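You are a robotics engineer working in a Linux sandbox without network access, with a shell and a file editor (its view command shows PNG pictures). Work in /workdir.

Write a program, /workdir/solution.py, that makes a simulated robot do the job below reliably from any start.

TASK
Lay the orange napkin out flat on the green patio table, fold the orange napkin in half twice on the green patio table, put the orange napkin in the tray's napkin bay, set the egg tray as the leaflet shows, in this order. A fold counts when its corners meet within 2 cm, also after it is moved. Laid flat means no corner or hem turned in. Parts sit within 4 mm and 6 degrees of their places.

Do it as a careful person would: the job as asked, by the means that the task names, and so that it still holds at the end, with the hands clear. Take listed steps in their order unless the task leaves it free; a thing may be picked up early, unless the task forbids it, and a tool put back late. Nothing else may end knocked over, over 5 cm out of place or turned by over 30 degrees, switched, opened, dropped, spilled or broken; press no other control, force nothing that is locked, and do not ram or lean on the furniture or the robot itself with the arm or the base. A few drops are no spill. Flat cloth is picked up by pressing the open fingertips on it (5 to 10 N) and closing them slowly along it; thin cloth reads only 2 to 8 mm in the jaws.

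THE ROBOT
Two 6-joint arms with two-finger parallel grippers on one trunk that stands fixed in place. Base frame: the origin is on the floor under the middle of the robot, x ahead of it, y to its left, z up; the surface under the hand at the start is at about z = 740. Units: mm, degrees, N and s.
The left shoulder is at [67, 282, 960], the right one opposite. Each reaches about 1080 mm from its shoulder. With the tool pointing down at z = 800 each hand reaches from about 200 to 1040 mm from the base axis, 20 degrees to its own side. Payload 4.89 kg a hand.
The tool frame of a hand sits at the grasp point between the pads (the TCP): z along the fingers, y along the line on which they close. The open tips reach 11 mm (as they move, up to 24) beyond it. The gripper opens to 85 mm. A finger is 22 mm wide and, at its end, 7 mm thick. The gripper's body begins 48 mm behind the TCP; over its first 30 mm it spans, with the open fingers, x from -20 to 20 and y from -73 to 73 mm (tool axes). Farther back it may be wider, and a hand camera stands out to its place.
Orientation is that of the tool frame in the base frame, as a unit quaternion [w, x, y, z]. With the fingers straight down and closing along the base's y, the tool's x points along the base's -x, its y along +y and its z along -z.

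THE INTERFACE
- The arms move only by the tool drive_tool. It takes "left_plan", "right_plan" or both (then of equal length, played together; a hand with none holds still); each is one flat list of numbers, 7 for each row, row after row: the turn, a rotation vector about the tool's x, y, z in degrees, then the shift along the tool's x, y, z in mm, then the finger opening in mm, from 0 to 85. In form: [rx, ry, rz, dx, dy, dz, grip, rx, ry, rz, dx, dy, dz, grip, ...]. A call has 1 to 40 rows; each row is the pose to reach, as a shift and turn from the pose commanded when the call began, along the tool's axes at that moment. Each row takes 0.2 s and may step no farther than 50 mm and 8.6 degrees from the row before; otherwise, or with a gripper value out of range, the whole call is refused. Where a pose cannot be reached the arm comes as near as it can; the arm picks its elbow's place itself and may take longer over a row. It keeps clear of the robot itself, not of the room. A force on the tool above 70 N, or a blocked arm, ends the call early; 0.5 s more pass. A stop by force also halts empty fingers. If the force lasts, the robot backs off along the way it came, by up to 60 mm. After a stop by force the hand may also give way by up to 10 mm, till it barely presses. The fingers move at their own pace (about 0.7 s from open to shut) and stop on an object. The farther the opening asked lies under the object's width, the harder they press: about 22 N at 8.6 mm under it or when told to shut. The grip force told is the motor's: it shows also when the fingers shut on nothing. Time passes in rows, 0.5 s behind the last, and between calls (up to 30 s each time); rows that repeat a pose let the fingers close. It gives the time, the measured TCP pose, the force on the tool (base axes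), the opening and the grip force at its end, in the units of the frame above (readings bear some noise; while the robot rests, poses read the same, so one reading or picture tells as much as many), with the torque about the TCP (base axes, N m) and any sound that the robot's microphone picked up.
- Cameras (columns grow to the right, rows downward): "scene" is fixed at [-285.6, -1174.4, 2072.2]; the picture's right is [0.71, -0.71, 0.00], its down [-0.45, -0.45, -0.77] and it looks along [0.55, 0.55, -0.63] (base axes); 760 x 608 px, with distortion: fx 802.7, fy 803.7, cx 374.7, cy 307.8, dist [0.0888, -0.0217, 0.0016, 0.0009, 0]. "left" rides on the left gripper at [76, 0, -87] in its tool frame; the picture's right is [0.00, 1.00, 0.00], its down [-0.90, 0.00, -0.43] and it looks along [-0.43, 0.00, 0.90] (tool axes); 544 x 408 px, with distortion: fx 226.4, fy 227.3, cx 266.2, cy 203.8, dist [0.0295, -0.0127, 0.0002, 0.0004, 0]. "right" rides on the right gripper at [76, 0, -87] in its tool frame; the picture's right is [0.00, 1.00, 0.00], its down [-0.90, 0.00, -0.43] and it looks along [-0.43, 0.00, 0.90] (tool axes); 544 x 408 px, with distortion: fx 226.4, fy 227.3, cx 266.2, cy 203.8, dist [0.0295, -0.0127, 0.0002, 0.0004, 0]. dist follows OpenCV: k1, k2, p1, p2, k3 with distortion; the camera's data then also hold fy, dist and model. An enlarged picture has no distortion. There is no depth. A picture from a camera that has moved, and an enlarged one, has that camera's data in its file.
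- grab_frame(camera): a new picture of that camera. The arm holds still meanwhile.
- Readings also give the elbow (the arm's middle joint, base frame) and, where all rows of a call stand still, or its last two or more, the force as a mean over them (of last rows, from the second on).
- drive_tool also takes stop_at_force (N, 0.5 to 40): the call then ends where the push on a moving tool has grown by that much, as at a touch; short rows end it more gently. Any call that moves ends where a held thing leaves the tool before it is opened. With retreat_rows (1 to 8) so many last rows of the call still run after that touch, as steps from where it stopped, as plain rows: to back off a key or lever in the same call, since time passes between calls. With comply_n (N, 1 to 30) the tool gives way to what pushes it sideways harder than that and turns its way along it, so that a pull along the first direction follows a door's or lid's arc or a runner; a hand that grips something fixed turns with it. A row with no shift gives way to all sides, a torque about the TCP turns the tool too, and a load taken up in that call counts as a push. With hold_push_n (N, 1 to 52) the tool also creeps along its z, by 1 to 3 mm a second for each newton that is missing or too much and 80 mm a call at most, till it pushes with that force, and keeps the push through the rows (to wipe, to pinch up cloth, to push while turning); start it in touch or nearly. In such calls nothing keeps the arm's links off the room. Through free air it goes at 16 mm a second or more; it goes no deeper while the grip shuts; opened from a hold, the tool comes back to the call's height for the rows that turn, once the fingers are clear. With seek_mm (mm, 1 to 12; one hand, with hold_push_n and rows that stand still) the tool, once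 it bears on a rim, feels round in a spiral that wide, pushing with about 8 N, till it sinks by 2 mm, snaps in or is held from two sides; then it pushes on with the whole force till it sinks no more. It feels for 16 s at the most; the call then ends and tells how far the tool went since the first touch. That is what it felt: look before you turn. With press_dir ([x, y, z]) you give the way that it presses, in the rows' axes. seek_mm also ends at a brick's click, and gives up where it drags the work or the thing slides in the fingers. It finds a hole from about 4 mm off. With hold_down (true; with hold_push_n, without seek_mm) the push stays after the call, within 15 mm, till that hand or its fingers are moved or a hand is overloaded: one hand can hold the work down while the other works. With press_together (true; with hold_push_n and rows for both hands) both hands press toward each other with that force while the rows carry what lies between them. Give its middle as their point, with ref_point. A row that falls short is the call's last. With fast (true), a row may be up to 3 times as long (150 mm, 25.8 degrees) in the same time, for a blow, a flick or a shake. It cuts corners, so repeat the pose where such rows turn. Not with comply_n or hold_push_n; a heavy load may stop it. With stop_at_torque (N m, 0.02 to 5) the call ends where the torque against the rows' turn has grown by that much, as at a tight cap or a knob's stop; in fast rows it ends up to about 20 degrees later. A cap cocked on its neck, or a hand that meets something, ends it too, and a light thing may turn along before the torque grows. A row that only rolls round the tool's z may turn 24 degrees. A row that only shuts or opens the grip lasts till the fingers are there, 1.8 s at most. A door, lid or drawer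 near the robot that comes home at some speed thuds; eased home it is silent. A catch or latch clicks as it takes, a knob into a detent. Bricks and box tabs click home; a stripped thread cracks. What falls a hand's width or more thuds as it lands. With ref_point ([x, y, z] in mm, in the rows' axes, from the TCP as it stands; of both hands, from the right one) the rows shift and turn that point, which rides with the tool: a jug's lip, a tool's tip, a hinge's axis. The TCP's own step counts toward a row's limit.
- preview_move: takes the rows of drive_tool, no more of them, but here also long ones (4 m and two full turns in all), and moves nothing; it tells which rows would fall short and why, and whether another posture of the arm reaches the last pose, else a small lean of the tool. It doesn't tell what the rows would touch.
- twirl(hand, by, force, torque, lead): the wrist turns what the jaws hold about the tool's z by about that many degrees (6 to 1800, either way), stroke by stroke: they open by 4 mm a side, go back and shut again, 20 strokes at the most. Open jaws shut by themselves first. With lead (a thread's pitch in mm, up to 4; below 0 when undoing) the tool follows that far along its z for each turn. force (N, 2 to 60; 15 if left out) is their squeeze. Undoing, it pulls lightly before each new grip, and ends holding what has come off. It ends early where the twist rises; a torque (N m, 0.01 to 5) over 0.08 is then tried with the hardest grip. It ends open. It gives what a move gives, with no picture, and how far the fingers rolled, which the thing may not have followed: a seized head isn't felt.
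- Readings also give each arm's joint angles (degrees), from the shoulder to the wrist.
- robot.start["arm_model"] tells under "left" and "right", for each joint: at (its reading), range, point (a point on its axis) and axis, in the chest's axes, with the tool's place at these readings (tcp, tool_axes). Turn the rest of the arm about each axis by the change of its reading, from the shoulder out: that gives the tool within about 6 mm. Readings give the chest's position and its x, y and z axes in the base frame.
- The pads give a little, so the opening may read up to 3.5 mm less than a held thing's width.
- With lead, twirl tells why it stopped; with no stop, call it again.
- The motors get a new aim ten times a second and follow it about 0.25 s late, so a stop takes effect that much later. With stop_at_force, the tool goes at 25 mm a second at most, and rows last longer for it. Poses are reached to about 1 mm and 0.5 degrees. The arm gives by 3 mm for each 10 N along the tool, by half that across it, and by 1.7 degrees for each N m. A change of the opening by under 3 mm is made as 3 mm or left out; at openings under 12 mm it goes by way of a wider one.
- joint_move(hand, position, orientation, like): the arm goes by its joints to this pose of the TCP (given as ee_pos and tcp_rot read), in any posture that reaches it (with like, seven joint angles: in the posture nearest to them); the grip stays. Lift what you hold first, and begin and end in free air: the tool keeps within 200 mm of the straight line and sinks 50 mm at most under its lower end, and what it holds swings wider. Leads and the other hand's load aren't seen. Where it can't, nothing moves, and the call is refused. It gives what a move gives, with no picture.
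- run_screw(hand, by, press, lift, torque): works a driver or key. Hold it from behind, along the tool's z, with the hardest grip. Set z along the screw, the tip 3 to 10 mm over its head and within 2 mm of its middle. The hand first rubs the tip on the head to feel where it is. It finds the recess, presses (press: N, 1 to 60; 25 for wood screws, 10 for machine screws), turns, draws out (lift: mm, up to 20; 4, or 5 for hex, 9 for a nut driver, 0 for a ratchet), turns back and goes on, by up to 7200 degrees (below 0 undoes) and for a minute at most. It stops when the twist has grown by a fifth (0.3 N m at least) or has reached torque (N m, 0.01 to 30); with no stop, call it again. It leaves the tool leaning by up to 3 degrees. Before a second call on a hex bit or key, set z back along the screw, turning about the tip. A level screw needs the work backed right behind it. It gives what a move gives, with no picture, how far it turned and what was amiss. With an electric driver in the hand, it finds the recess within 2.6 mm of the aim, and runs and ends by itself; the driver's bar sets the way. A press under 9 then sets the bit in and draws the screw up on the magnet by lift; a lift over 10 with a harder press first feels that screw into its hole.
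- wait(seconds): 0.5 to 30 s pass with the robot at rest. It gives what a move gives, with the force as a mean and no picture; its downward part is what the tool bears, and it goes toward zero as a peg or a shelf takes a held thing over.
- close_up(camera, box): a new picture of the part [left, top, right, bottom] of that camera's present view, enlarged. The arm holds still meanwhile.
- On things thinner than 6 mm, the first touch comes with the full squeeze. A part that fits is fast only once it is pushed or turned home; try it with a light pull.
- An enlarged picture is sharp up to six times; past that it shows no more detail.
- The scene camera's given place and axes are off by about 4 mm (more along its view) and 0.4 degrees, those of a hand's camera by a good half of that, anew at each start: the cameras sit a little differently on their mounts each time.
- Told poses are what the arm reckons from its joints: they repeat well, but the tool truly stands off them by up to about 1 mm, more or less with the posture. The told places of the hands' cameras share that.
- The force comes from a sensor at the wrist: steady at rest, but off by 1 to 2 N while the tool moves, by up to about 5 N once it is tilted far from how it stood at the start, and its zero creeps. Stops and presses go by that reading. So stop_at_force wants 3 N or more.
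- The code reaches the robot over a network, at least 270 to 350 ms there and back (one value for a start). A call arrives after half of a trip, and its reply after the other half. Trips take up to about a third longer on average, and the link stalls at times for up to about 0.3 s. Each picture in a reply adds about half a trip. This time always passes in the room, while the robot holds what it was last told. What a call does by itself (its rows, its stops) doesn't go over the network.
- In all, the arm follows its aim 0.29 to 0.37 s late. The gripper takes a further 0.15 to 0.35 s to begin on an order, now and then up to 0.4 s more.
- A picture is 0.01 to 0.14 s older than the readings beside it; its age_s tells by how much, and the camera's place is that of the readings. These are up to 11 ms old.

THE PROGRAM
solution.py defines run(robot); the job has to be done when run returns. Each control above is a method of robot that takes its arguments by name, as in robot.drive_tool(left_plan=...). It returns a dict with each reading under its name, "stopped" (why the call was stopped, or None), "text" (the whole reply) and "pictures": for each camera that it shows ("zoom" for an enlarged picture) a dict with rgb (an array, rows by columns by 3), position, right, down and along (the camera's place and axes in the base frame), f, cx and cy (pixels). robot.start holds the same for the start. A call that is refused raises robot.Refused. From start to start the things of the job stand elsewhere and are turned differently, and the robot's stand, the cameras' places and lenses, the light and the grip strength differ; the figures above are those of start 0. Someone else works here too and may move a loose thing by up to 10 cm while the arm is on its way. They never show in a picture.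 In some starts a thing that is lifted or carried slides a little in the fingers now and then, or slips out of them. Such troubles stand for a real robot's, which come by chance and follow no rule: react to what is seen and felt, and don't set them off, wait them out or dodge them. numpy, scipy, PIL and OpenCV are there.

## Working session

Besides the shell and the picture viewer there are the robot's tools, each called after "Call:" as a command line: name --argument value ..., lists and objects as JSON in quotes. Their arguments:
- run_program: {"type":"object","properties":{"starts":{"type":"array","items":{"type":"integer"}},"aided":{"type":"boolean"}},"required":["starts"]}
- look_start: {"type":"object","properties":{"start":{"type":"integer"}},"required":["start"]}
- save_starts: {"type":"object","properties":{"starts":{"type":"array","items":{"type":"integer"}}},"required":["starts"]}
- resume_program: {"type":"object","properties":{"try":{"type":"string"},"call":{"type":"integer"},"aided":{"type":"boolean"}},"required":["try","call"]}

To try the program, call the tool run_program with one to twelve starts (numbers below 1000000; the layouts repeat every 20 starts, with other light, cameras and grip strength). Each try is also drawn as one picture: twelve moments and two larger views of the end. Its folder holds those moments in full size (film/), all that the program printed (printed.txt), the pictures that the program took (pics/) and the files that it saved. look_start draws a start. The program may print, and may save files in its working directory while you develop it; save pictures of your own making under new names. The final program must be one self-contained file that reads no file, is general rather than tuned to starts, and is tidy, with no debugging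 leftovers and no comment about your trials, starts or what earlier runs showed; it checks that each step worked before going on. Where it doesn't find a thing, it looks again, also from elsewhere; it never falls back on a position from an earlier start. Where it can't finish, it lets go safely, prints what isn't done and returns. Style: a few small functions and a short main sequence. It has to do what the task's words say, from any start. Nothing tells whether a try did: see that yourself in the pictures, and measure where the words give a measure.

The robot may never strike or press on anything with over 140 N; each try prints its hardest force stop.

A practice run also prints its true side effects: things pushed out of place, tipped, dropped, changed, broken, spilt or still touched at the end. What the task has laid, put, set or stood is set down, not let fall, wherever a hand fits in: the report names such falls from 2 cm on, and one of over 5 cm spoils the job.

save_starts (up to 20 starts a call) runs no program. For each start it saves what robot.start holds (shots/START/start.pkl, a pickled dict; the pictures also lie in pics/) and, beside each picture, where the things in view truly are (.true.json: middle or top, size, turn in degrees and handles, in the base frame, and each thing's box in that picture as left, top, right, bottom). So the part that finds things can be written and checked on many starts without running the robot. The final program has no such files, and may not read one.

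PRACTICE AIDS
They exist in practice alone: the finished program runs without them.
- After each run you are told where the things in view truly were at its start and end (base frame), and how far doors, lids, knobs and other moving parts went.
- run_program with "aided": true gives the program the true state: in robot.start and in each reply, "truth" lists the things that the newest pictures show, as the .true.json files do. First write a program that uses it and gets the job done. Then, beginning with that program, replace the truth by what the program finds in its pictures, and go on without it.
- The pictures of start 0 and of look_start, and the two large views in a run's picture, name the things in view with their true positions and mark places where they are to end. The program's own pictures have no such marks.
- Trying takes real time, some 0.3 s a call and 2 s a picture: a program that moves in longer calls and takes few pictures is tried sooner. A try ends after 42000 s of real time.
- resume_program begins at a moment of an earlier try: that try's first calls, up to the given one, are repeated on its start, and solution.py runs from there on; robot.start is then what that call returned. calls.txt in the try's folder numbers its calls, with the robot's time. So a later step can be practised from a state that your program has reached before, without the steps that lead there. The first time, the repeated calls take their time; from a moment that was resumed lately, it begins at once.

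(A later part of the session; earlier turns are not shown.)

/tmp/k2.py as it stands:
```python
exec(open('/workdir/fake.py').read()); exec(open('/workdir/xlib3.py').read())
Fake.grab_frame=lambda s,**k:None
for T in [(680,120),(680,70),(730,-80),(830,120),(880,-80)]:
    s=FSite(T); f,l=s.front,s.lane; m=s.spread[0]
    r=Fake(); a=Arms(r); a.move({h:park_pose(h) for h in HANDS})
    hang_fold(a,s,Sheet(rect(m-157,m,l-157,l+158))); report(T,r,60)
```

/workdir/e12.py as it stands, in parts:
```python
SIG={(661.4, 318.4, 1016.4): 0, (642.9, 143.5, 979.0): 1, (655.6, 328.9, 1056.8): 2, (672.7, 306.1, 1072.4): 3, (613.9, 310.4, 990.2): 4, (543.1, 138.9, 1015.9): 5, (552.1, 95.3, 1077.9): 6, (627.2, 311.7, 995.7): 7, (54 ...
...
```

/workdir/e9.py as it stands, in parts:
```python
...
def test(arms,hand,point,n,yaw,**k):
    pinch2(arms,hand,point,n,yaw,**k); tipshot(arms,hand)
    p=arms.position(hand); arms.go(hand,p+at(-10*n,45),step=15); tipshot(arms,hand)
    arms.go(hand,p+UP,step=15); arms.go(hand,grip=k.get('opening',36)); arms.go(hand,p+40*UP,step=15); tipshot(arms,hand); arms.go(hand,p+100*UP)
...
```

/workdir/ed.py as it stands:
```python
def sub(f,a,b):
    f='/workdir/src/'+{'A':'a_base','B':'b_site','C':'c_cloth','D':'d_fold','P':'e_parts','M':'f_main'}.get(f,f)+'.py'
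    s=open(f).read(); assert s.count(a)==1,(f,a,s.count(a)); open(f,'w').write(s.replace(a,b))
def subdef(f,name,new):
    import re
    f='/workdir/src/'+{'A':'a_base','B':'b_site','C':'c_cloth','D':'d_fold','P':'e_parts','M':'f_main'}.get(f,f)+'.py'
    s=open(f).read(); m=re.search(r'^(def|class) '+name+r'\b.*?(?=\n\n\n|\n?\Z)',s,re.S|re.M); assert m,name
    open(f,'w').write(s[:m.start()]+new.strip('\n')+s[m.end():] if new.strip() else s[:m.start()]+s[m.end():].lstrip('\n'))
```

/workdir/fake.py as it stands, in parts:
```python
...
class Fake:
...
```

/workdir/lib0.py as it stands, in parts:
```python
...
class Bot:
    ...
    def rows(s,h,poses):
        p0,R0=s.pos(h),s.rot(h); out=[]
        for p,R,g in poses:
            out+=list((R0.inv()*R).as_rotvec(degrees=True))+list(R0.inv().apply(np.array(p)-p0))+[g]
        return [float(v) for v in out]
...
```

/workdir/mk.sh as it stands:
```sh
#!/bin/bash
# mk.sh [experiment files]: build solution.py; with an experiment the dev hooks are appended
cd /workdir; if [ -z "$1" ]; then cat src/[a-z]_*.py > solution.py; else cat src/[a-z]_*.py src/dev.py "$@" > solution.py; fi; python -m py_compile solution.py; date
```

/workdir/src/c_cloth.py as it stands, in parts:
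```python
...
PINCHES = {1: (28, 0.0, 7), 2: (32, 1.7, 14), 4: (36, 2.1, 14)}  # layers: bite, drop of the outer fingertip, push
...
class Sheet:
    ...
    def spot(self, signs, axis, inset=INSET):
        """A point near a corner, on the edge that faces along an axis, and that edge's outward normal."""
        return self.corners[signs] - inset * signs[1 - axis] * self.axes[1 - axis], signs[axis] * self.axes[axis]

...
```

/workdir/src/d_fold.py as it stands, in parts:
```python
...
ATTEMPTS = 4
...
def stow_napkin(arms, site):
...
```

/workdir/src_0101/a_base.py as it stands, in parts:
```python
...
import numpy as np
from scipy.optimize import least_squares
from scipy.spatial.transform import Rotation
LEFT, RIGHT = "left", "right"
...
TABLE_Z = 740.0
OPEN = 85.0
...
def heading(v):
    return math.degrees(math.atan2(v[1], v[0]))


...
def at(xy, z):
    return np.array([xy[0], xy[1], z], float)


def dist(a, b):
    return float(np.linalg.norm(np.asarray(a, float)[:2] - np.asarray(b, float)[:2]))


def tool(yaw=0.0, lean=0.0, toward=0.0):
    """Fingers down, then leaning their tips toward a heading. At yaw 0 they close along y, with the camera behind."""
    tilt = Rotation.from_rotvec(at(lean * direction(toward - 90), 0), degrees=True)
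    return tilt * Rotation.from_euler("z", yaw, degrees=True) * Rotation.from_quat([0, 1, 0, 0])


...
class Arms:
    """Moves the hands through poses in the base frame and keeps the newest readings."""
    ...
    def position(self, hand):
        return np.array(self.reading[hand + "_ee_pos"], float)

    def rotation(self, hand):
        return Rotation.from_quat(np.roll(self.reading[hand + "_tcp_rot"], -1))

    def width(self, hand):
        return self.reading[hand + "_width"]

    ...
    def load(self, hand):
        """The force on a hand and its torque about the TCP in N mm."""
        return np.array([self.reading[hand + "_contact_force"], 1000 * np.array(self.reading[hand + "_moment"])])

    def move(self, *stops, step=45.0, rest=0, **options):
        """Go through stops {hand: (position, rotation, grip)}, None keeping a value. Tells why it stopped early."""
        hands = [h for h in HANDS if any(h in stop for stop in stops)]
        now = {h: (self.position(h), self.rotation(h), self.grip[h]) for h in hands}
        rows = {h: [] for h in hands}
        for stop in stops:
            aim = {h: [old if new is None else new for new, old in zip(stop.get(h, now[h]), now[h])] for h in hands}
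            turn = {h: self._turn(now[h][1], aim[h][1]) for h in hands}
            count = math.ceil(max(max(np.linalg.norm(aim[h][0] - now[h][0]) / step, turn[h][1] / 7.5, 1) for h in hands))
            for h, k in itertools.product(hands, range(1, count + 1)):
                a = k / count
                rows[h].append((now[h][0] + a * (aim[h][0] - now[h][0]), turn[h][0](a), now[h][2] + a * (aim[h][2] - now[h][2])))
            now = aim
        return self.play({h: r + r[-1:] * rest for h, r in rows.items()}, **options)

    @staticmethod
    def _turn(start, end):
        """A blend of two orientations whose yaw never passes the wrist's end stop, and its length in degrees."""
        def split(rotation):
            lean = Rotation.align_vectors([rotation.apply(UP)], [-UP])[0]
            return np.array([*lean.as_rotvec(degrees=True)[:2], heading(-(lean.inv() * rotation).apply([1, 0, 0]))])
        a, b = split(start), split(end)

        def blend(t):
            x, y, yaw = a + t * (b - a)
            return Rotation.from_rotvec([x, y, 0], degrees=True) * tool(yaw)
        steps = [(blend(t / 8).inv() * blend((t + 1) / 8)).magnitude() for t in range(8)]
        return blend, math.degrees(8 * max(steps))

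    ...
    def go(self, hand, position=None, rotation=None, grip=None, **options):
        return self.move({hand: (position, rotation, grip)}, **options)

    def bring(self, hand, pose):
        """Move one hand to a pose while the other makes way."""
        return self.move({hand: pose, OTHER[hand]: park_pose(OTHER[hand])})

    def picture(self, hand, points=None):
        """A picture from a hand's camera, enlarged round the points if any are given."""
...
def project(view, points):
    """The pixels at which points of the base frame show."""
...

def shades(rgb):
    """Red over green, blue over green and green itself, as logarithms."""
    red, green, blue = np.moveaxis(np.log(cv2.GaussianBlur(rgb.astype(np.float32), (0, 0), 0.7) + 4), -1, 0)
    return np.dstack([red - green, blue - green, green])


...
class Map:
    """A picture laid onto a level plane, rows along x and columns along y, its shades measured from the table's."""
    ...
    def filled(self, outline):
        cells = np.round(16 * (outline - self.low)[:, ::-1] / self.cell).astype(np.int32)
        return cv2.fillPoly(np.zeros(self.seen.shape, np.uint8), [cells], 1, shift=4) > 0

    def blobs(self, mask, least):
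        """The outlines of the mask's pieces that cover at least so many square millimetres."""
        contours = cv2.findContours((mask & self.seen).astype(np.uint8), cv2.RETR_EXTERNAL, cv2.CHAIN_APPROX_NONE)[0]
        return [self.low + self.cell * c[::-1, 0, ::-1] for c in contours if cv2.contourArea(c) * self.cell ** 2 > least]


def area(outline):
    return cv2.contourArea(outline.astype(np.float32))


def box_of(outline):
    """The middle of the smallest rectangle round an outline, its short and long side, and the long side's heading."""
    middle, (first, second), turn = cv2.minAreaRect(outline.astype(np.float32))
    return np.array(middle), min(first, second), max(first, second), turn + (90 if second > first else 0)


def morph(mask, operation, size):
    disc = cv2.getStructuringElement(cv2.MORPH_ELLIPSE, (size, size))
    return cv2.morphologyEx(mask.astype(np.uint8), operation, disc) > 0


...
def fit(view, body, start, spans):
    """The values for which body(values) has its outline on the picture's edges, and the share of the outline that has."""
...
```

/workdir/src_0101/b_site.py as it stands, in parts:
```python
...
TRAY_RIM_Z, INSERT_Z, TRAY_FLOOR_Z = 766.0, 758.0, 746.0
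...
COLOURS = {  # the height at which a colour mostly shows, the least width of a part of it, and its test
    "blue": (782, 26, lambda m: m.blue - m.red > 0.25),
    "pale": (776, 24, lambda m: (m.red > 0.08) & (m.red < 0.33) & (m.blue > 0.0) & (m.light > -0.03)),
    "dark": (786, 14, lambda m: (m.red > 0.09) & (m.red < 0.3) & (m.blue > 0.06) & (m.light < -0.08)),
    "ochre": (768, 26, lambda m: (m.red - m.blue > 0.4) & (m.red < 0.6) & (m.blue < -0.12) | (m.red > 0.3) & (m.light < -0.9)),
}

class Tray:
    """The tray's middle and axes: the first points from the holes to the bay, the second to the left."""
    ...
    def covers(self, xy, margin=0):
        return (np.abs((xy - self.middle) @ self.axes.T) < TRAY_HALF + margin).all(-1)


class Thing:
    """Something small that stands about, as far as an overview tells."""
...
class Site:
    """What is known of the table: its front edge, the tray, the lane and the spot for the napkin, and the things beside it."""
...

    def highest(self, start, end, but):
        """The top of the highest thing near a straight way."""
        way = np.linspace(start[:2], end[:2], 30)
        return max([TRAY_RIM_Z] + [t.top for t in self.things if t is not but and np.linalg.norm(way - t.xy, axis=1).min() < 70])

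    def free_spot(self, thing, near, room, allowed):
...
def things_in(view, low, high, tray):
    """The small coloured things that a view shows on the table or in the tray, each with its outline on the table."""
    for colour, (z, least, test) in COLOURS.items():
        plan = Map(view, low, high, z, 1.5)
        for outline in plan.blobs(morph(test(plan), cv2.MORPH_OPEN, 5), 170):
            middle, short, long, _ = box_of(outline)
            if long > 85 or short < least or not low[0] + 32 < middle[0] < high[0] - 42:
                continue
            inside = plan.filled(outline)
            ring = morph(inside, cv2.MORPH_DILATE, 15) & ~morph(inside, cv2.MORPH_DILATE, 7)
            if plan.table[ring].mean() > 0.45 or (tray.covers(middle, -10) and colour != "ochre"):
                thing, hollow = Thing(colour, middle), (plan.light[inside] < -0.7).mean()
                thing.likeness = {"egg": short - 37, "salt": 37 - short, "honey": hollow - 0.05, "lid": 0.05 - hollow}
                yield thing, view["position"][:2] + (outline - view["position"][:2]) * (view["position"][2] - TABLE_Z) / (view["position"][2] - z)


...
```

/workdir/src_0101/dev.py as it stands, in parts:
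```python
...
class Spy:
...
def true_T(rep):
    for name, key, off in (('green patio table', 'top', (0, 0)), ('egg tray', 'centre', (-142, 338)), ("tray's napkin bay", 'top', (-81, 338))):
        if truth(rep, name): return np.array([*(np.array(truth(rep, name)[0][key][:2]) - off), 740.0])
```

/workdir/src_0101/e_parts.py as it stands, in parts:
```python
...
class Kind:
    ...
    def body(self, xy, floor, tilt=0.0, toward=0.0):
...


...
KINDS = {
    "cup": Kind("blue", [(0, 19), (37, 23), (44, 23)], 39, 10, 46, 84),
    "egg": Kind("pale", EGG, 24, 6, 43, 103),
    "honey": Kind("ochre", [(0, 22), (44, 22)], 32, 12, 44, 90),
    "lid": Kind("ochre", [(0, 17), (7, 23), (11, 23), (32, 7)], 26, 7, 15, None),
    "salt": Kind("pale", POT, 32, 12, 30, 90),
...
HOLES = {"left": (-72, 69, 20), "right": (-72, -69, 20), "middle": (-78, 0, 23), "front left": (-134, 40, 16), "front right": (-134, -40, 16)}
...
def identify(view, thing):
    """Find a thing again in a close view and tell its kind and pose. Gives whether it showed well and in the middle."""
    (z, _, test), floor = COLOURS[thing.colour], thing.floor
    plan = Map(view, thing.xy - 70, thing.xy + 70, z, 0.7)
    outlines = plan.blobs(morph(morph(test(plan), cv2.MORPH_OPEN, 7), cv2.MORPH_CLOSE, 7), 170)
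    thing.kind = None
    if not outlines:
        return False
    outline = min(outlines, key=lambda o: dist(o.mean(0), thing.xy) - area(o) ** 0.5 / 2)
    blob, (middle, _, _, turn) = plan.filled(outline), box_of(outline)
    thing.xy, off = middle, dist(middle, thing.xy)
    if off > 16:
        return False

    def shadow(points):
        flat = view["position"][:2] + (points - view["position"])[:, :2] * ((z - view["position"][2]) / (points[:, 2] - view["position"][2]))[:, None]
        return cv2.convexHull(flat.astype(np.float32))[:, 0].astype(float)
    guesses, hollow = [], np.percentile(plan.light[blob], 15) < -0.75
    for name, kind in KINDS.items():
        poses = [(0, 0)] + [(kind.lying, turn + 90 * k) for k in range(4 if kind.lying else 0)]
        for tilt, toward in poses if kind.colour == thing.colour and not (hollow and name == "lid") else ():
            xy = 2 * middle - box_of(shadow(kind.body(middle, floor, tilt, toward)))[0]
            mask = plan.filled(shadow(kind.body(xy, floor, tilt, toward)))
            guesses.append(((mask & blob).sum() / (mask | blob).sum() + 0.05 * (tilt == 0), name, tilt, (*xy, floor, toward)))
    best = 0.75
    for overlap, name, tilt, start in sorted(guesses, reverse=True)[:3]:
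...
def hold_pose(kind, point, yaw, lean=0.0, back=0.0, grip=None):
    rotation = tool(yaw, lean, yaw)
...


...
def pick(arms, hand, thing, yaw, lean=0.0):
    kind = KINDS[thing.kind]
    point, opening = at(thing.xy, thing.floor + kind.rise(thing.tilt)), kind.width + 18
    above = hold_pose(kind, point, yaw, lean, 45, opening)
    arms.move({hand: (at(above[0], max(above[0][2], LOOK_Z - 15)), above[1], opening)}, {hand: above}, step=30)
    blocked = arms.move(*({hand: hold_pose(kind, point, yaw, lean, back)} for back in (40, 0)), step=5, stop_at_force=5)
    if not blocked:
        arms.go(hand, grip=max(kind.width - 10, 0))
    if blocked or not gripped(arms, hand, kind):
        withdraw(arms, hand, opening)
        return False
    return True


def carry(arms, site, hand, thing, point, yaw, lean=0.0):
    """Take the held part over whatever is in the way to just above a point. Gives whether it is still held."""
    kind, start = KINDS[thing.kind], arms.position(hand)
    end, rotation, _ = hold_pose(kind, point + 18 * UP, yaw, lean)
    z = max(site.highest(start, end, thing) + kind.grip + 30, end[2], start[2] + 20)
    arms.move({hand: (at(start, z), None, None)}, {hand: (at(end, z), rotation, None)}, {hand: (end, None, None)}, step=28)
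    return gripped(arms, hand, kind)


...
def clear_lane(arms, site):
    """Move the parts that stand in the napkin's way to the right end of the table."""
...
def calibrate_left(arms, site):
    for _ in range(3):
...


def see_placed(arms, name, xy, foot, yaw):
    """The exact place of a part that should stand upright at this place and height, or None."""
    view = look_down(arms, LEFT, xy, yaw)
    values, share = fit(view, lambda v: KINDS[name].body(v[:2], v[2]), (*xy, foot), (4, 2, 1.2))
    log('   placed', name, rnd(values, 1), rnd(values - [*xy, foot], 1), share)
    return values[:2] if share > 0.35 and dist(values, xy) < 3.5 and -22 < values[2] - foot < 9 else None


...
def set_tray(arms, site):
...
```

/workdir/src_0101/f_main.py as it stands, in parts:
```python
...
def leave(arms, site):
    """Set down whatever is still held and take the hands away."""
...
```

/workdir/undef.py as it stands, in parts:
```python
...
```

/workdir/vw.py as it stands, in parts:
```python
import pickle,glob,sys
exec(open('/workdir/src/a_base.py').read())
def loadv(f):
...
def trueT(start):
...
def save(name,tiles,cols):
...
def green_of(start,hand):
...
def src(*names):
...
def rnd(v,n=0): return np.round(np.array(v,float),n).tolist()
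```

```bash
cd /workdir; PYTHONPATH=. python - <<'E'
from ed import *
sub('A','''        return [self.low + self.cell * c[::-1, 0, ::-1] for c in contours if cv2.contourArea(c) * self.cell ** 2 > least]
''','''        return [self.low + self.cell * c[::-1, 0, ::-1] for c in contours if cv2.contourArea(c) * self.cell ** 2 > least]

    def pieces(self, mask, neck):
        """The outlines of the mask's small pieces. What is too long for one thing is cut apart at its necks."""
        size = int(neck / self.cell) | 1
        for outline in self.blobs(mask, 170):
            cores = self.blobs(morph(self.filled(outline), cv2.MORPH_ERODE, size), 4) if box_of(outline)[2] > 70 else []
            yield from [self.blobs(morph(self.filled(core), cv2.MORPH_DILATE, size), 0)[0] for core in cores] or [outline]
''')
sub('B','''        for outline in plan.blobs(morph(test(plan), cv2.MORPH_OPEN, 5), 170):
            middle, short, long, _ = box_of(outline)
            if long > 85 or short < least or not low[0] + 32 < middle[0] < high[0] - 42:
                continue
            inside = plan.filled(outline)
            ring = morph(inside, cv2.MORPH_DILATE, 15) & ~morph(inside, cv2.MORPH_DILATE, 7)
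            if plan.table[ring].mean() > 0.45 or (tray.covers(middle, -10) and colour != "ochre"):
''','''        ground = view["position"][:2] + (plan.xy - view["position"][:2]) * (view["position"][2] - TABLE_Z) / (view["position"][2] - z)
        over_table, bare = ground[..., 0] > low[0] + 26, plan.table | (plan.red - plan.blue > 0.85)
        for outline in plan.pieces(morph(test(plan), cv2.MORPH_OPEN, 5), least):
            middle, short, long, _ = box_of(outline)
            if long > 85 or short < least or not low[0] + 32 < middle[0] < high[0] - 42:
                continue
            inside = plan.filled(outline)
            ring = morph(inside, cv2.MORPH_DILATE, 15) & ~morph(inside, cv2.MORPH_DILATE, 7) & over_table
            if bare[ring].sum() > max(0.45 * ring.sum(), 100) or (tray.covers(middle, -10) and colour != "ochre"):
''')
sub('B','''                yield thing, view["position"][:2] + (outline - view["position"][:2]) * (view["position"][2] - TABLE_Z) / (view["position"][2] - z)''','''                yield thing, onto(view, at(outline, z), TABLE_Z)''')
sub('B','''        ground = view["position"][:2] + (plan.xy - view["position"][:2]) * (view["position"][2] - TABLE_Z) / (view["position"][2] - z)
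        over_table, bare = ground[..., 0] > low[0] + 26, plan.table | (plan.red - plan.blue > 0.85)''','''        over_table, bare = onto(view, at(plan.xy, z), TABLE_Z)[..., 0] > low[0] + 26, plan.table | (plan.red - plan.blue > 0.85)''')
sub('A','''    return np.array([xy[0], xy[1], z], float)''','''    return np.insert(np.asarray(xy, float)[..., :2], 2, z, axis=-1)''')
sub('A','''def shades(rgb):''','''def onto(view, points, z):
    """Where the lines of sight to points cross a level plane."""
    rays = points - view["position"]
    return view["position"][:2] + rays[..., :2] * (z - view["position"][2]) / rays[..., 2:]


def shades(rgb):''')
sub('P','''        flat = view["position"][:2] + (points - view["position"])[:, :2] * ((z - view["position"][2]) / (points[:, 2] - view["position"][2]))[:, None]
        return cv2.convexHull(flat.astype(np.float32))[:, 0].astype(float)''','''        return cv2.convexHull(onto(view, points, z).astype(np.float32))[:, 0].astype(float)''')
sub('P','''    (z, _, test), floor = COLOURS''','''    (z, least, test), floor = COLOURS''')
sub('P','''    outlines = plan.blobs(morph(morph(test(plan), cv2.MORPH_OPEN, 7), cv2.MORPH_CLOSE, 7), 170)
''','''    outlines = [o for o in plan.pieces(morph(morph(test(plan), cv2.MORPH_OPEN, 7), cv2.MORPH_CLOSE, 7), least) if box_of(o)[2] < 85]
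''')
sub('P','''dist(values, xy) < 3.5 and -22 < values[2] - foot < 9 else None''','''dist(values, xy) < 4 and abs(values[2] - foot) < 21 else None''')
sub('P','''    blocked = arms.move(*({hand: hold_pose(kind, point, yaw, lean, back)} for back in (40, 0)), step=5, stop_at_force=5)
    if not blocked:
''','''    arms.move(*({hand: hold_pose(kind, point, yaw, lean, back)} for back in (40, 0)), step=5, stop_at_force=5)
    blocked = arms.position(hand)[2] > hold_pose(kind, point, yaw, lean)[0][2] + 8
    if not blocked:
''')
sub('B','''    def highest(self, start, end, but):
        """The top of the highest thing near a straight way."""
        way = np.linspace(start[:2], end[:2], 30)
        return max([TRAY_RIM_Z] + [t.top for t in self.things if t is not but and np.linalg.norm(way - t.xy, axis=1).min() < 70])
''','''    def highest(self, xy, but):
        """The top of the highest thing near a point."""
        return max([TRAY_RIM_Z] + [thing.top for thing in self.things if thing is not but and dist(xy, thing.xy) < 95])
''')
sub('P','''    z = max(site.highest(start, end, thing) + kind.grip + 30, end[2], start[2] + 20)
    arms.move({hand: (at(start, z), None, None)}, {hand: (at(end, z), rotation, None)}, {hand: (end, None, None)}, step=28)
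''','''    way, blend = np.linspace(start, end, int(dist(start, end) / 27) + 2), Arms.blend(arms.rotation(hand), rotation)[0]
    heights = maximum_filter1d([site.highest(xy, thing) + kind.grip + 30 for xy in way], 3, mode="nearest")
    heights[-2:] = np.maximum(heights[-2:], end[2])
    stops = [(at(xy, z), blend(share), None) for xy, z, share in zip(way, heights, np.linspace(0, 1, len(way)))]
    arms.move(*({hand: stop} for stop in stops + [(end, None, None)]), step=28)
''')
sub('A','self._turn(','self.blend('); sub('A','def _turn(','def blend(')
sub('A','from scipy.optimize','from scipy.ndimage import maximum_filter1d\nfrom scipy.optimize')
E
python t8.py | cut -c1-120 | tail -30
cat > t9.py <<'E'
exec(open('/workdir/vw.py').read()); src('b_site','c_cloth','e_parts')
N={'egg cup':'cup','boiled egg':'egg','salt pot':'salt','pepper pot':'pepper','honey pot':'honey','honey pot lid':'lid'}
n=0; errs=[]
for run in sorted(glob.glob('runs/'+sys.argv[1]+'_start*')):
    s=int(run.split('start')[1]); T=trueT(s); tray=Tray(T[:2]+[-142,338],0,(0,0))
    for f in sorted(glob.glob(run+'/v*.pkl')):
        d=pickle.load(open(f,'rb'))
        if d['who'][0]!='look_down' or not d.get('truth'): continue
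        d=loadv(f); hand=d.get('cam') or 'right'
        if d.get('green') is None: d['green']=green_of(s,hand)
        if d['who'][1]=='see_hole':
            if len(sys.argv)>2:
                xy=d['position'][:2]; h=min(HOLES,key=lambda h:dist(tray.spot(HOLES[h][:2]),xy)); xy=tray.spot(HOLES[h][:2])
                if h=='front right': v,sh=fit(d,lambda v:KINDS['pepper'].body(v[:2],v[2]),(*xy,746),(4,2,1.2)); print('empty',rnd(v-[*xy,746]),round(sh,2),end='; ')
            continue
        if d['who'][1]!='examine': continue
        true=[t for t in d['truth'] if t['name'] in N and dist(t['centre'],d['position'])<30]
        if not true: continue
        t=true[0]; th=Thing(KINDS[N[t['name']]].colour,np.array(t['centre'][:2])+[2,-2]); th.floor=752 if tray.covers(th.xy) else 740; n+=1
        if not identify(d,th) or th.kind!=N[t['name']] or abs(th.tilt-t['tilt'])>30 or dist(th.xy,t['centre'])>6: print('BAD',run[5:],f[-8:-4],t['name'],t['tilt'],th.kind,getattr(th,'tilt',None),rnd(th.xy-t['centre'][:2]))
print(n)
E
python t9.py 017 e | cut -c1-600
```

```text
FP 017_start15 v050 right ochre [-99.0, -6.0]
FP 017_start15 v267 right pale [108.0, -464.0]
FP 017_start4 v010 right ochre [-71.0, 11.0]
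FP 017_start4 v050 right ochre [-74.0, 10.0]
FP 017_start4 v061 right ochre [-66.0, 18.0]
FP 017_start4 v463 left ochre [-36.0, -220.0]
FP 017_start4 v463 left ochre [-305.0, 434.0]
FP 017_start4 v469 left ochre [-98.0, 26.0]
FP 017_start4 v473 right ochre [-98.0, 38.0]
FP 017_start5 v010 right ochre [-112.0, -45.0]
FP 017_start5 v041 right ochre [-109.0, -45.0]
MISS 017_start5 v129 right salt pot [-338.0, -4.0, 27.0] 0
MISS 017_start5 v285 right salt pot [-338.0, -4.0, 27.0] 0
FP 017_start5 v287 left ochre [-31.0, -210.0]
FP 017_start6 v061 right ochre [-22.0, 40.0]
FP 017_start8 v411 right ochre [-298.0, -98.0]
FP 017_start9 v010 right ochre [43.0, -0.0]
FP 017_start9 v010 right ochre [-49.0, 63.0]
FP 017_start9 v052 right ochre [43.0, -2.0]
FP 017_start9 v052 right ochre [-36.0, 14.0]
FP 017_start9 v052 right ochre [-48.0, 73.0]
FP 018_start13 v010 right ochre [-93.0, 17.0]
FP 018_start18 v010 right ochre [-65.0, 38.0]
FP 018_start18 v052 right pale [105.0, -476.0]
FP 018_start9 v010 right ochre [42.0, 0.0]
FP 018_start9 v010 right ochre [-42.0, 64.0]
FP 018_start9 v052 right ochre [42.0, -1.0]
FP 018_start9 v052 right ochre [-35.0, 14.0]
FP 018_start9 v052 right ochre [-47.0, 76.0]
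917 2 41
BAD 017_start1 v246 egg cup 82 cup 84 [-6.0, -16.0]
BAD 017_start1 v255 egg cup 82 cup 84 [1.0, 17.0]
BAD 017_start1 v257 egg cup 82 cup 84 [1.0, 16.0]
empty [1.0, -0.0, 14.0] 0.68; empty [4.0, 0.0, 7.0] 0.72; empty [-0.0, 0.0, 6.0] 0.66; empty [-0.0, 1.0, 6.0] 0.79; BAD 017_start14 v400 pepper pot 67 pepper 0 [0.0, 5.0]
BAD 017_start14 v406 pepper pot 67 pepper 0 [1.0, 7.0]
BAD 017_start14 v412 pepper pot 67 pepper 90 [-2.0, -6.0]
BAD 017_start14 v425 pepper pot 67 pepper 0 [1.0, 6.0]
BAD 017_start14 v431 pepper pot 67 pepper 0 [0.0, 6.0]
BAD 017_start15 v349 boiled egg 105 egg 103 [4.0, -6.0]
empty [4.0, -2.0, 2.0] 0.89; empty [-0.0, 1.0, 5.0] 0.94; BAD 017_start3 v319 honey pot lid 0 honey 0 [-1.0, -3.0]
BAD 017_start3 v321 honey pot lid 0 None None [2.0, -2.0]
empty [-3.0, -0.0, 2.0] 0.94; BAD 017_start4 v459 pepper pot 0 None None [2.0, -2.0]
BAD 017_start4 v465 pepper pot 0 None None [2.0, -2.0]
BAD 017_start4 v471 pepper pot 0 None None [2.0, -2.0]
empty [-2.0, -0.0, 6.0] 0.84; BAD 017_start6 v277 egg cup 82 cup 84 [-9.0, -9.0]
BAD 017_start6 v286 egg cup 82 cup 84 [-4.0, 14.0]
BAD 017_start6 v288 egg cup 82 cup 84 [-4.0, 12.0]
empty [-5.0, -2.0, 8.0] 0.62; BAD 017_start7 v320 boiled egg 105 egg 103 [-1.0, -7.0]
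empty [-2.0, -3.0, 5.0] 0.84; BAD 017_start8 v409 honey pot lid 0 honey 0 [-4.0, 0.0]
empty [-1.0, 0.0, 2.0] 0.78; empty [0.0, -1.0, 8.0] 0.86; 282
```

```bash
cd /workdir; PYTHONPATH=. python - <<'E'
from ed import *
sub('B','''plan.table | (plan.red - plan.blue > 0.85)''','''plan.table | (plan.red - plan.blue > 0.85) & (colour != "ochre")''')
sub('P','''np.percentile(plan.light[blob], 15) < -0.75''','''np.percentile(plan.light[np.linalg.norm(plan.xy - middle, axis=2) < 14], 30) < -0.75''')
E
python t8.py | cut -c1-120 | tail -14; python t9.py 017 | grep -v "cup 82\|pot 67\|egg 105"| cut -c1-200
python - <<'E'
exec(open('/workdir/vw.py').read()); src('b_site','c_cloth','e_parts')
N={'egg cup':'cup','boiled egg':'egg','salt pot':'salt','pepper pot':'pepper','honey pot':'honey','honey pot lid':'lid'}
import collections; R=collections.defaultdict(list)
for run in sorted(glob.glob('runs/017_start*')):
    s=int(run.split('start')[1]); T=trueT(s); tray=Tray(T[:2]+[-142,338],0,(0,0))
    for f in sorted(glob.glob(run+'/v*.pkl')):
        d=pickle.load(open(f,'rb'))
        if d['who'][0]!='look_down' or d['who'][1] not in('see_hole','see_placed'): continue
        d=loadv(f); d['green']=green_of(s,'left'); xy=d['position'][:2]; h=min(HOLES,key=lambda h:dist(tray.spot(HOLES[h][:2]),xy)); xy=tray.spot(HOLES[h][:2])
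        here=sorted([t for t in d['truth'] if t['name'] in N and dist(t['centre'],xy)<8],key=lambda t:-t['centre'][2])
        got=N[here[0]['name']] if here else 'empty'
        plan=Map(d,xy-8,xy+8,785,0.7)
        R[h.split()[0] if h.startswith('f') else 'm' if h=='middle' else 'c',got].append([np.median(plan.red),np.median(plan.blue),np.median(plan.light)]+[COLOURS[c][2](plan).mean() for c in COLOURS])
for k,v in R.items(): print(k,len(v),rnd(np.min(v,0),2),rnd(np.max(v,0),2))
E
```

```text
FP 016_start0 v213 left ochre [-37.0, -223.0]
FP 016_start18 v132 right pale [105.0, -473.0]
FP 017_start15 v267 right pale [108.0, -464.0]
FP 017_start4 v463 left ochre [-36.0, -220.0]
FP 017_start4 v463 left ochre [-305.0, 434.0]
MISS 017_start5 v129 right salt pot [-338.0, -4.0, 27.0] 0
MISS 017_start5 v285 right salt pot [-338.0, -4.0, 27.0] 0
FP 017_start5 v287 left ochre [-31.0, -210.0]
FP 018_start18 v052 right pale [105.0, -476.0]
917 2 7
BAD 017_start3 v319 honey pot lid 0 honey 0 [-1.0, -3.0]
BAD 017_start3 v321 honey pot lid 0 None None [2.0, -2.0]
BAD 017_start4 v459 pepper pot 0 None None [2.0, -2.0]
BAD 017_start4 v465 pepper pot 0 None None [2.0, -2.0]
BAD 017_start4 v471 pepper pot 0 None None [2.0, -2.0]
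BAD 017_start8 v409 honey pot lid 0 honey 0 [-4.0, 0.0]
282
('m', 'empty') 38 [0.35, -0.25, -0.25, 0.0, 0.0, 0.0, 1.0] [0.44, -0.22, 0.25, 0.0, 0.0, 0.0, 1.0]
('c', 'empty') 26 [0.41, -0.27, -0.5, 0.0, 0.0, 0.0, 0.97] [0.46, -0.23, 0.08, 0.0, 0.0, 0.0, 1.0]
('c', 'cup') 50 [-0.34, 0.54, -0.79, 1.0, 0.0, 0.0, 0.0] [-0.28, 0.57, -0.41, 1.0, 0.0, 0.0, 0.0]
('m', 'honey') 23 [0.46, -0.64, -1.94, 0.0, 0.0, 0.0, 1.0] [0.54, -0.41, -1.34, 0.0, 0.0, 0.0, 1.0]
('m', 'lid') 11 [0.37, -1.28, -0.11, 0.0, 0.0, 0.0, 0.83] [0.56, -0.99, 0.09, 0.0, 0.02, 0.0, 1.0]
('front', 'empty') 24 [0.42, -0.26, -0.7, 0.0, 0.0, 0.0, 0.98] [0.47, -0.19, -0.06, 0.0, 0.0, 0.0, 1.0]
('front', 'salt') 11 [0.16, 0.15, 0.28, 0.0, 0.98, 0.0, 0.0] [0.22, 0.24, 0.65, 0.0, 0.99, 0.01, 0.0]
('front', 'pepper') 12 [0.2, 0.17, -0.67, 0.0, 0.0, 0.65, 0.0] [0.22, 0.19, -0.31, 0.01, 0.15, 0.99, 0.09]
```

```bash
cd /workdir; python - <<'E'
exec(open('/workdir/vw.py').read()); src('b_site','c_cloth','e_parts')
def log(*a): print(*a)
tiles=[]
for run,n in (('017_start3',319),('017_start3',321),('017_start8',409)):
    s=int(run.split('start')[1]); d=loadv(f'runs/{run}/v{n}.pkl'); d['green']=green_of(s,d.get('cam') or 'right')
    t=[t for t in d['truth'] if t['name']=='honey pot lid'][0]; xy=np.array(t['centre'][:2]); th=Thing('ochre',xy+[2,-2]); print(identify(d,th),xy)
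    plan=Map(d,xy-70,xy+70,768,0.7); m=morph(morph(COLOURS['ochre'][2](plan),cv2.MORPH_OPEN,7),cv2.MORPH_CLOSE,7)
    im=cv2.remap(d['rgb'],project(d,at(plan.xy,768)).astype(np.float32),None,1); mm=np.dstack([m*200]*3).astype(np.uint8)
    for o in plan.pieces(m,26): cv2.polylines(mm,[((o-plan.low)/.7)[:,::-1].astype(np.int32)],True,(255,0,0))
    tiles+=[im,mm]
save('v/a.png',tiles,6)
E
```

```text
   guess lid 0 [754.2, -172.9, 731.6, 0.0] 0.53 0.32 0.76
   guess honey 0 [756.4, -170.1, 737.3, 0.0] 0.43 0.44 0.85
   guess honey 90 [762.1, -162.3, 731.7, 43.4] 0.34 0.31 0.57
True [ 757. -167.]
False [ 757. -167.]
   guess lid 0 [635.4, 176.5, 745.4, 0.0] 0.76 0.34 1.05
   guess honey 0 [635.1, 176.0, 739.4, 0.0] 0.64 0.42 1.06
   guess honey 90 [644.0, 176.1, 733.7, 360.2] 0.51 0.3 0.75
True [639. 176.]
```

View /workdir/v/a.png

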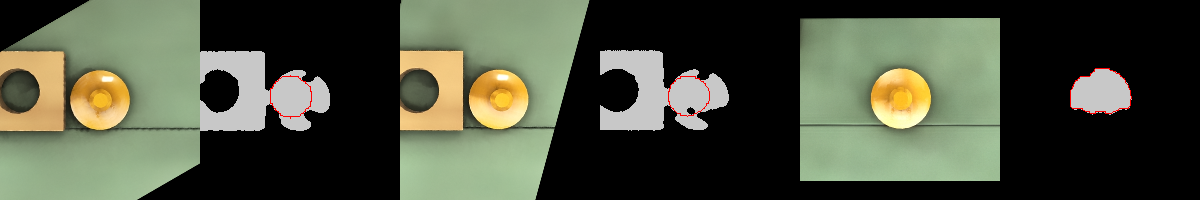

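```bash
cd /workdir; python - <<'E'
exec(open('/workdir/vw.py').read()); src('b_site','c_cloth','e_parts')
for run,n in (('017_start3',319),('017_start3',321),('017_start8',409)):
    s=int(run.split('start')[1]); d=loadv(f'runs/{run}/v{n}.pkl'); d['green']=green_of(s,d.get('cam') or 'right')
    t=[t for t in d['truth'] if t['name']=='honey pot lid'][0]; xy=np.array(t['centre'][:2])
    plan=Map(d,xy-70,xy+70,752,0.7); m=~COLOURS['ochre'][2](plan)&(np.linalg.norm(plan.xy-xy,axis=2)<19)
    for name,k in (('hi',plan.red>.5),('lo',plan.red<=.5)):
        if (m&k).any(): print(n,name,(m&k).sum(),[rnd(np.percentile(a[m&k],[5,50,95]),2) for a in (plan.red,plan.blue,plan.light)])
E
```

```text
319 lo 242 [[0.15, 0.3, 0.33], [-0.12, -0.08, 0.2], [0.17, 0.27, 0.43]]
321 lo 423 [[0.15, 0.24, 0.31], [-0.15, -0.1, 0.22], [0.24, 0.31, 0.4]]
409 lo 493 [[0.16, 0.17, 0.24], [-0.16, -0.09, 0.01], [0.32, 0.39, 0.4]]
```

```bash
cd /workdir; PYTHONPATH=. python - <<'E'
from ed import *
sub('B','''(m.blue < -0.12) | (m.red > 0.3) & (m.light < -0.9)),''','''(m.blue < -0.12)
              | (m.red > 0.12) & (m.red < 0.4) & (m.blue < -0.02) & (m.light > 0.12) | (m.red > 0.3) & (m.light < -0.9)),''')
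sub('P','''    return values[:2] if share > 0.35 and dist(values, xy) < 4 and abs(values[2] - foot) < 21 else None''','''    coloured = COLOURS[KINDS[name].colour][2](Map(view, xy - 8, xy + 8, foot + 35)).mean() > 0.3
    return values[:2] if coloured and share > 0.35 and dist(values, xy) < 4 and abs(values[2] - foot) < 21 else None''')
E
python t8.py | cut -c1-120 | tail -14; python t9.py 017 | grep -v "cup 82\|pot 67\|egg 105"| cut -c1-200;  python t9.py 016 | grep -v "cup 82\|pot 67\|egg 105"| cut -c1-200; cat e12.py | head -0
```

```text
FP 016_start0 v213 left ochre [-37.0, -223.0]
FP 016_start18 v132 right pale [105.0, -473.0]
FP 017_start15 v267 right pale [108.0, -464.0]
MISS 017_start3 v315 right honey pot lid [-23.0, -187.0, 16.0] 0
MISS 017_start3 v325 right honey pot lid [-23.0, -187.0, 16.0] 0
FP 017_start4 v463 left ochre [-36.0, -220.0]
FP 017_start4 v463 left ochre [-305.0, 434.0]
MISS 017_start5 v129 right salt pot [-338.0, -4.0, 27.0] 0
MISS 017_start5 v285 right salt pot [-338.0, -4.0, 27.0] 0
FP 017_start5 v287 left ochre [-31.0, -210.0]
FP 018_start18 v052 right pale [105.0, -476.0]
917 4 7
BAD 017_start4 v459 pepper pot 0 None None [2.0, -2.0]
BAD 017_start4 v465 pepper pot 0 None None [2.0, -2.0]
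BAD 017_start4 v471 pepper pot 0 None None [2.0, -2.0]
282
BAD 016_start0 v154 boiled egg 103 egg 103 [-2.0, -6.0]
BAD 016_start0 v163 boiled egg 103 egg 103 [-3.0, -5.0]
121
```

```bash
cd /workdir; PYTHONPATH=. python - <<'E'
from ed import *
sub('A','''    def pieces(self, mask, neck):
        """The outlines of the mask's small pieces. What is too long for one thing is cut apart at its necks."""
        size = int(neck / self.cell) | 1''','''    def pieces(self, mask, width):
        """The outlines of the mask's pieces of at least about this width. What is too long for one thing is cut at its necks."""
        size = int(1.3 * width / self.cell) | 1''')
E
python t8.py | cut -c1-120 | tail -14; python t9.py 017 | grep -v "cup 82\|pot 67\|egg 105"| cut -c1-200
cat > e14.py <<'E'
FOLD_TOLERANCE=20.; ATTEMPTS=2
def SNAP(arms): pass
def run(robot):
    s=SIG[min(SIG,key=lambda k:np.linalg.norm(np.array(k)-robot.start['left_ee_pos']))]
    robot=Spy(robot); arms=Arms(robot); T=true_T(robot.start); site=None
    i=[0,2,10,12,13,16,18,19,3,5,6,9].index(s)
    PINCHES[2]=((29,1.7,14),(33,1.7,14))[i%2]
    log('start',s,T,PINCHES)
    def guarded(name,f,limit):
        robot.limit=_t.time()-robot.t0+limit
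        try: f(); print(name,'ok',end='; ')
        except Unfinished as e: log('UNFINISHED',e); print(name,e,end='; ')
        except Exception:
            import traceback; log(traceback.format_exc()); print(name,'crash',end='; ')
        robot.limit=1e9
    site=Site(arms); log('site',rnd(site.tray.middle-T[:2],1),heading(site.tray.axes[0]),site.front-T[0])
    guarded('clear',lambda:(calibrate_left(arms,site),clear_lane(arms,site)),1200); log('cal',arms.mount_error)
    guarded('napkin',lambda:stow_napkin(arms,site),4200); leave(arms,site)
    guarded('tray',lambda:set_tray(arms,site),2000); leave(arms,site)
    c=site.tray.spot((-60,0))
    arms.bring(LEFT,(at(c+[-110,0],960),tool(0,20,0),OPEN)); arms.picture(LEFT,np.array([at(c+[x,y],z) for x in (-100,200) for y in (-120,120) for z in (720,850)]))
    log('END',[(t['name'],rnd(np.array(t['centre'])-at(T[:2]+[-142,338],0)),t['tilt']) for t in robot.last_truth.get('truth') or [] if 'tilt' in t])
E
(head -1 e12.py; cat e14.py) > e14x.py; mv e14x.py e14.py; ./mk.sh e14.py; python undef.py; python k2.py | cut -c1-200; cat fake.py | cut -c1-200
```

```text
FP 016_start0 v213 left ochre [-37.0, -223.0]
FP 016_start18 v132 right pale [105.0, -473.0]
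FP 017_start15 v267 right pale [108.0, -464.0]
FP 017_start3 v317 left pale [120.0, -31.0]
FP 017_start4 v463 left ochre [-36.0, -220.0]
MISS 017_start5 v041 right salt pot [-335.0, -3.0, 27.0] 0
MISS 017_start5 v129 right salt pot [-338.0, -4.0, 27.0] 0
MISS 017_start5 v285 right salt pot [-338.0, -4.0, 27.0] 0
MISS 017_start5 v287 left salt pot [-338.0, -4.0, 27.0] 0
FP 017_start5 v287 left ochre [-31.0, -210.0]
FP 018_start18 v052 right pale [105.0, -476.0]
917 4 7
BAD 017_start3 v319 honey pot lid 0 None None [-7.0, -48.0]
BAD 017_start4 v459 pepper pot 0 None None [2.0, -2.0]
BAD 017_start4 v465 pepper pot 0 None None [2.0, -2.0]
BAD 017_start4 v471 pepper pot 0 None None [2.0, -2.0]
282
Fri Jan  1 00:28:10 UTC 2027
undefined set()
unused [] []
(680, 120)
(680, 70)
(730, -80)
(780, 20)
(830, 120)
(830, 70)
(880, -80)
(880, 120) 
    slip_off/carry_to_bay: err 11 ('l', [870.0, 528.0, 899.0], [-21.0, 72.0, 10.0, 59.0, 77.0, -61.0]) clear 471 dq 5 
    release: err 11 ('l', [870.0, 528.0, 899.0], [-21.0, 72.0, 10.0, 59.0, 77.0, -61.0]) clear 339 dq 29
"""kinematic fake robot: IK error and arm clearance along what the program commands"""
exec(open('/workdir/kin.py').read())
def log(*a): pass
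def rnd(v,n=0): return np.round(np.array(v,float),n).tolist()
def SNAP(a): pass
for n in ('b_site','c_cloth','d_fold','e_parts'): exec(open(f'/workdir/src/{n}.py').read())
ST=pickle.load(open('/workdir/shots/0/start.pkl','rb'))
class Fake:
    def __init__(s):
        s.start=dict(ST); s.r=dict(ST); s.q={h:None for h in HANDS}; s.worst={}
        s.pose={h:(np.array(ST[h+'_ee_pos']),Rotation.from_quat(np.roll(ST[h+'_tcp_rot'],-1))) for h in HANDS}
        for h in HANDS: s.q[h]=ik(h,*s.pose[h])[0]
    def drive_tool(s,**k):
        f=sys._getframe(1)
        while f.f_code.co_name in ('play','move','go','bring'): f=f.f_back
        name=f.f_code.co_name+('/'+f.f_back.f_code.co_name if f.f_code.co_name in('pinch','slip_off') else ''); base=dict(s.pose); plans={h:np.reshape(k[h+'_plan'],(-1,7)) for h in HANDS if h+'_plan' 
        for h,p in plans.items():
            d=np.diff(np.vstack([np.zeros(7),p]),axis=0); assert np.linalg.norm(d[:,3:6],axis=1).max()<50,name
            rs=[Rotation.identity()]+[Rotation.from_rotvec(r,degrees=True) for r in p[:,:3]]; assert max((a.inv()*b).magnitude() for a,b in zip(rs,rs[1:]))<math.radians(8.6),name
        for i in range(len(next(iter(plans.values())))):
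            w=s.worst.setdefault(name,[0,999,0,None]); stop=False
            for h,p in plans.items():
                pos,rot=base[h][0]+base[h][1].apply(p[i,3:6]),base[h][1]*Rotation.from_rotvec(p[i,:3],degrees=True)
                if 'stop_at_force' in k and pos[2]<764.5: pos[2]=764.5
                s.pose[h]=(pos,rot); q,e=ik(h,pos,rot,s.q[h]); sp=spare_reach(h,pos,rot); q=s.q[h] if e>20 else q; e=max(-sp+8,sp-650,e if 10<sp<640 else 0); w[2]=max(w[2],np.abs(q-s.q[h]).max()); s.q
                if e>w[0]: w[0]=e; w[3]=(h[0],rnd(pos),rnd(q))
                s.r[h+'_ee_pos']=pos; s.r[h+'_tcp_rot']=np.roll(rot.as_quat(),1); s.r[h+"_width"]=max(p[i,6],2.0*("stroke" not in name))
            w[1]=min(w[1],clearance(s.q[LEFT],s.q[RIGHT])[0])
        s.r['stopped']=None; return dict(s.r)
class FSite:
    def __init__(s,T): s.front,s.lane=T[0]-355,T[1]+10; s.spread=np.array([.88*s.front+246,s.lane]); s.tray=Tray(np.array(T)+[-142,338],0,(0,0))
def poly(*p):
    p=np.array(p,float); return np.vstack([np.linspace(a,b,100,endpoint=False) for a,b in zip(p,np.roll(p,-1,0))])
def rect(x0,x1,y0,y1): return poly((x0,y0),(x1,y0),(x1,y1),(x0,y1))
def report(T,r,lim=25):
    print(T,*[f"\n    {k}: err {v[0]:.0f} {v[3] if v[0]>1.5 else ''} clear {v[1]:.0f} dq {v[2]:.0f}" for k,v in r.worst.items() if v[0]>1.5 or v[1]<lim or v[2]>22])
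```

```bash
cd /workdir; PYTHONPATH=. python - <<'E'
from ed import *
import re
s=open('src/a_base.py').read(); i=s.index('    def pieces('); j=s.index('\n\n\ndef area')
s=s[:i]+'''    def pieces(self, mask, neck):
        """The outlines of the mask's pieces. What is too long for one thing is cut apart at ever wider necks."""
        size = int(neck / self.cell) | 1
        for outline in self.blobs(mask, 170):
            cores = self.blobs(morph(self.filled(outline), cv2.MORPH_ERODE, size), 4) if box_of(outline)[2] > 70 and neck < 36 else []
            parts = [morph(self.filled(core), cv2.MORPH_DILATE, size) for core in cores]
            yield from [piece for part in parts for piece in self.pieces(part, neck + 8)] or [outline]'''+s[j:]
open('src/a_base.py','w').write(s)
E
time python t8.py | cut -c1-120 | tail -14; python t9.py 017 | grep -v "cup 82\|pot 67\|egg 105"| cut -c1-200; ./mk.sh e14.py; python undef.py
cat > k3.py <<'E'
exec(open('/workdir/fake.py').read())
class S(FSite,Site): pass
s=S((780,20)); s.things=[Thing('pale',np.array([566.,289])),Thing('blue',np.array([560.,100]))]; s.things[0].top=836
r=Fake(); a=Arms(r); th=Thing('pale',np.array([555.,-22])); th.kind='egg'; a.go(LEFT,np.array([555,-22,780.]),tool(-60))
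o=a.play
def play(rows,**k): print(rnd([p for p,_,_ in rows[LEFT]])); return o(rows,**k)
a.play=play
carry(a,s,LEFT,th,np.array([566,427,804.]),0,26); a.go(LEFT,np.array([555,-22,780.]),tool(-60)); carry(a,s,LEFT,th,np.array([555,-22,764.]),90,-70)
E
python k3.py | cut -c1-900
```

```text
FP 016_start0 v213 left ochre [-37.0, -223.0]
FP 016_start18 v132 right pale [105.0, -473.0]
FP 017_start15 v267 right pale [108.0, -464.0]
FP 017_start4 v463 left ochre [-36.0, -220.0]
FP 017_start4 v463 left ochre [-305.0, 434.0]
MISS 017_start5 v129 right salt pot [-338.0, -4.0, 27.0] 0
MISS 017_start5 v285 right salt pot [-338.0, -4.0, 27.0] 0
FP 017_start5 v287 left ochre [-31.0, -210.0]
FP 018_start18 v052 right pale [105.0, -476.0]
917 2 7
BAD 017_start4 v459 pepper pot 0 None None [2.0, -2.0]
BAD 017_start4 v465 pepper pot 0 None None [2.0, -2.0]
BAD 017_start4 v471 pepper pot 0 None None [2.0, -2.0]
282
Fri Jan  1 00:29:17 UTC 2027
undefined set()
unused [] []
[[555.0, -22.0, 800.0], [555.0, -22.0, 820.0], [555.0, -9.0, 836.0], [555.0, 4.0, 851.0], [555.0, 31.0, 851.0], [556.0, 57.0, 851.0], [556.0, 84.0, 851.0], [556.0, 110.0, 851.0], [556.0, 136.0, 851.0], [557.0, 163.0, 851.0], [557.0, 176.0, 870.0], [557.0, 189.0, 890.0], [557.0, 216.0, 890.0], [557.0, 242.0, 890.0], [557.0, 269.0, 890.0], [558.0, 295.0, 890.0], [558.0, 321.0, 890.0], [558.0, 348.0, 890.0], [558.0, 374.0, 890.0], [559.0, 401.0, 890.0], [559.0, 409.0, 872.0], [559.0, 418.0, 854.0], [559.0, 427.0, 837.0], [559.0, 427.0, 837.0]]
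[[558.0, 386.0, 832.0], [558.0, 345.0, 826.0], [558.0, 305.0, 821.0], [557.0, 264.0, 816.0], [557.0, 223.0, 811.0], [557.0, 182.0, 806.0], [556.0, 141.0, 801.0], [556.0, 100.0, 795.0], [556.0, 60.0, 790.0], [555.0, 19.0, 785.0], [555.0, -22.0, 780.0]]
[[555.0, -22.0, 800.0], [555.0, -22.0, 820.0], [555.0, -21.0, 820.0], [555.0, -21.0, 820.0], [555.0, -20.0, 820.0], [555.0, -19.0, 820.0], [555.0, -19.0, 820.0], [555.0, -18.0, 820.0], [555.0, -17.0, 820.0], [555.0, -17.0, 820.0], [555.0, -16.0, 820.0], [555.0, -15.0, 820.0], [555.0, -15.0, 820.0], [555.0, -14.0, 820.0], [555.0, -13.0, 820.0], [555.0, -13.0, 820.0], [555.0, -12.0, 820.0], [555.0, -11.0, 820.0], [555.0, -11.0, 820.0], [555.0, -10.0, 820.0], [555.0, -9.0, 820.0], [555.0, -9.0, 820.0], [555.0, -8.0, 820.0], [555.0, -7.0, 820.0], [555.0, -7.0, 820.0], [555.0, -7.0, 804.0], [555.0, -7.0, 788.0]]
real	0m15.709s
user	0m13.438s
sys	0m3.337s
```

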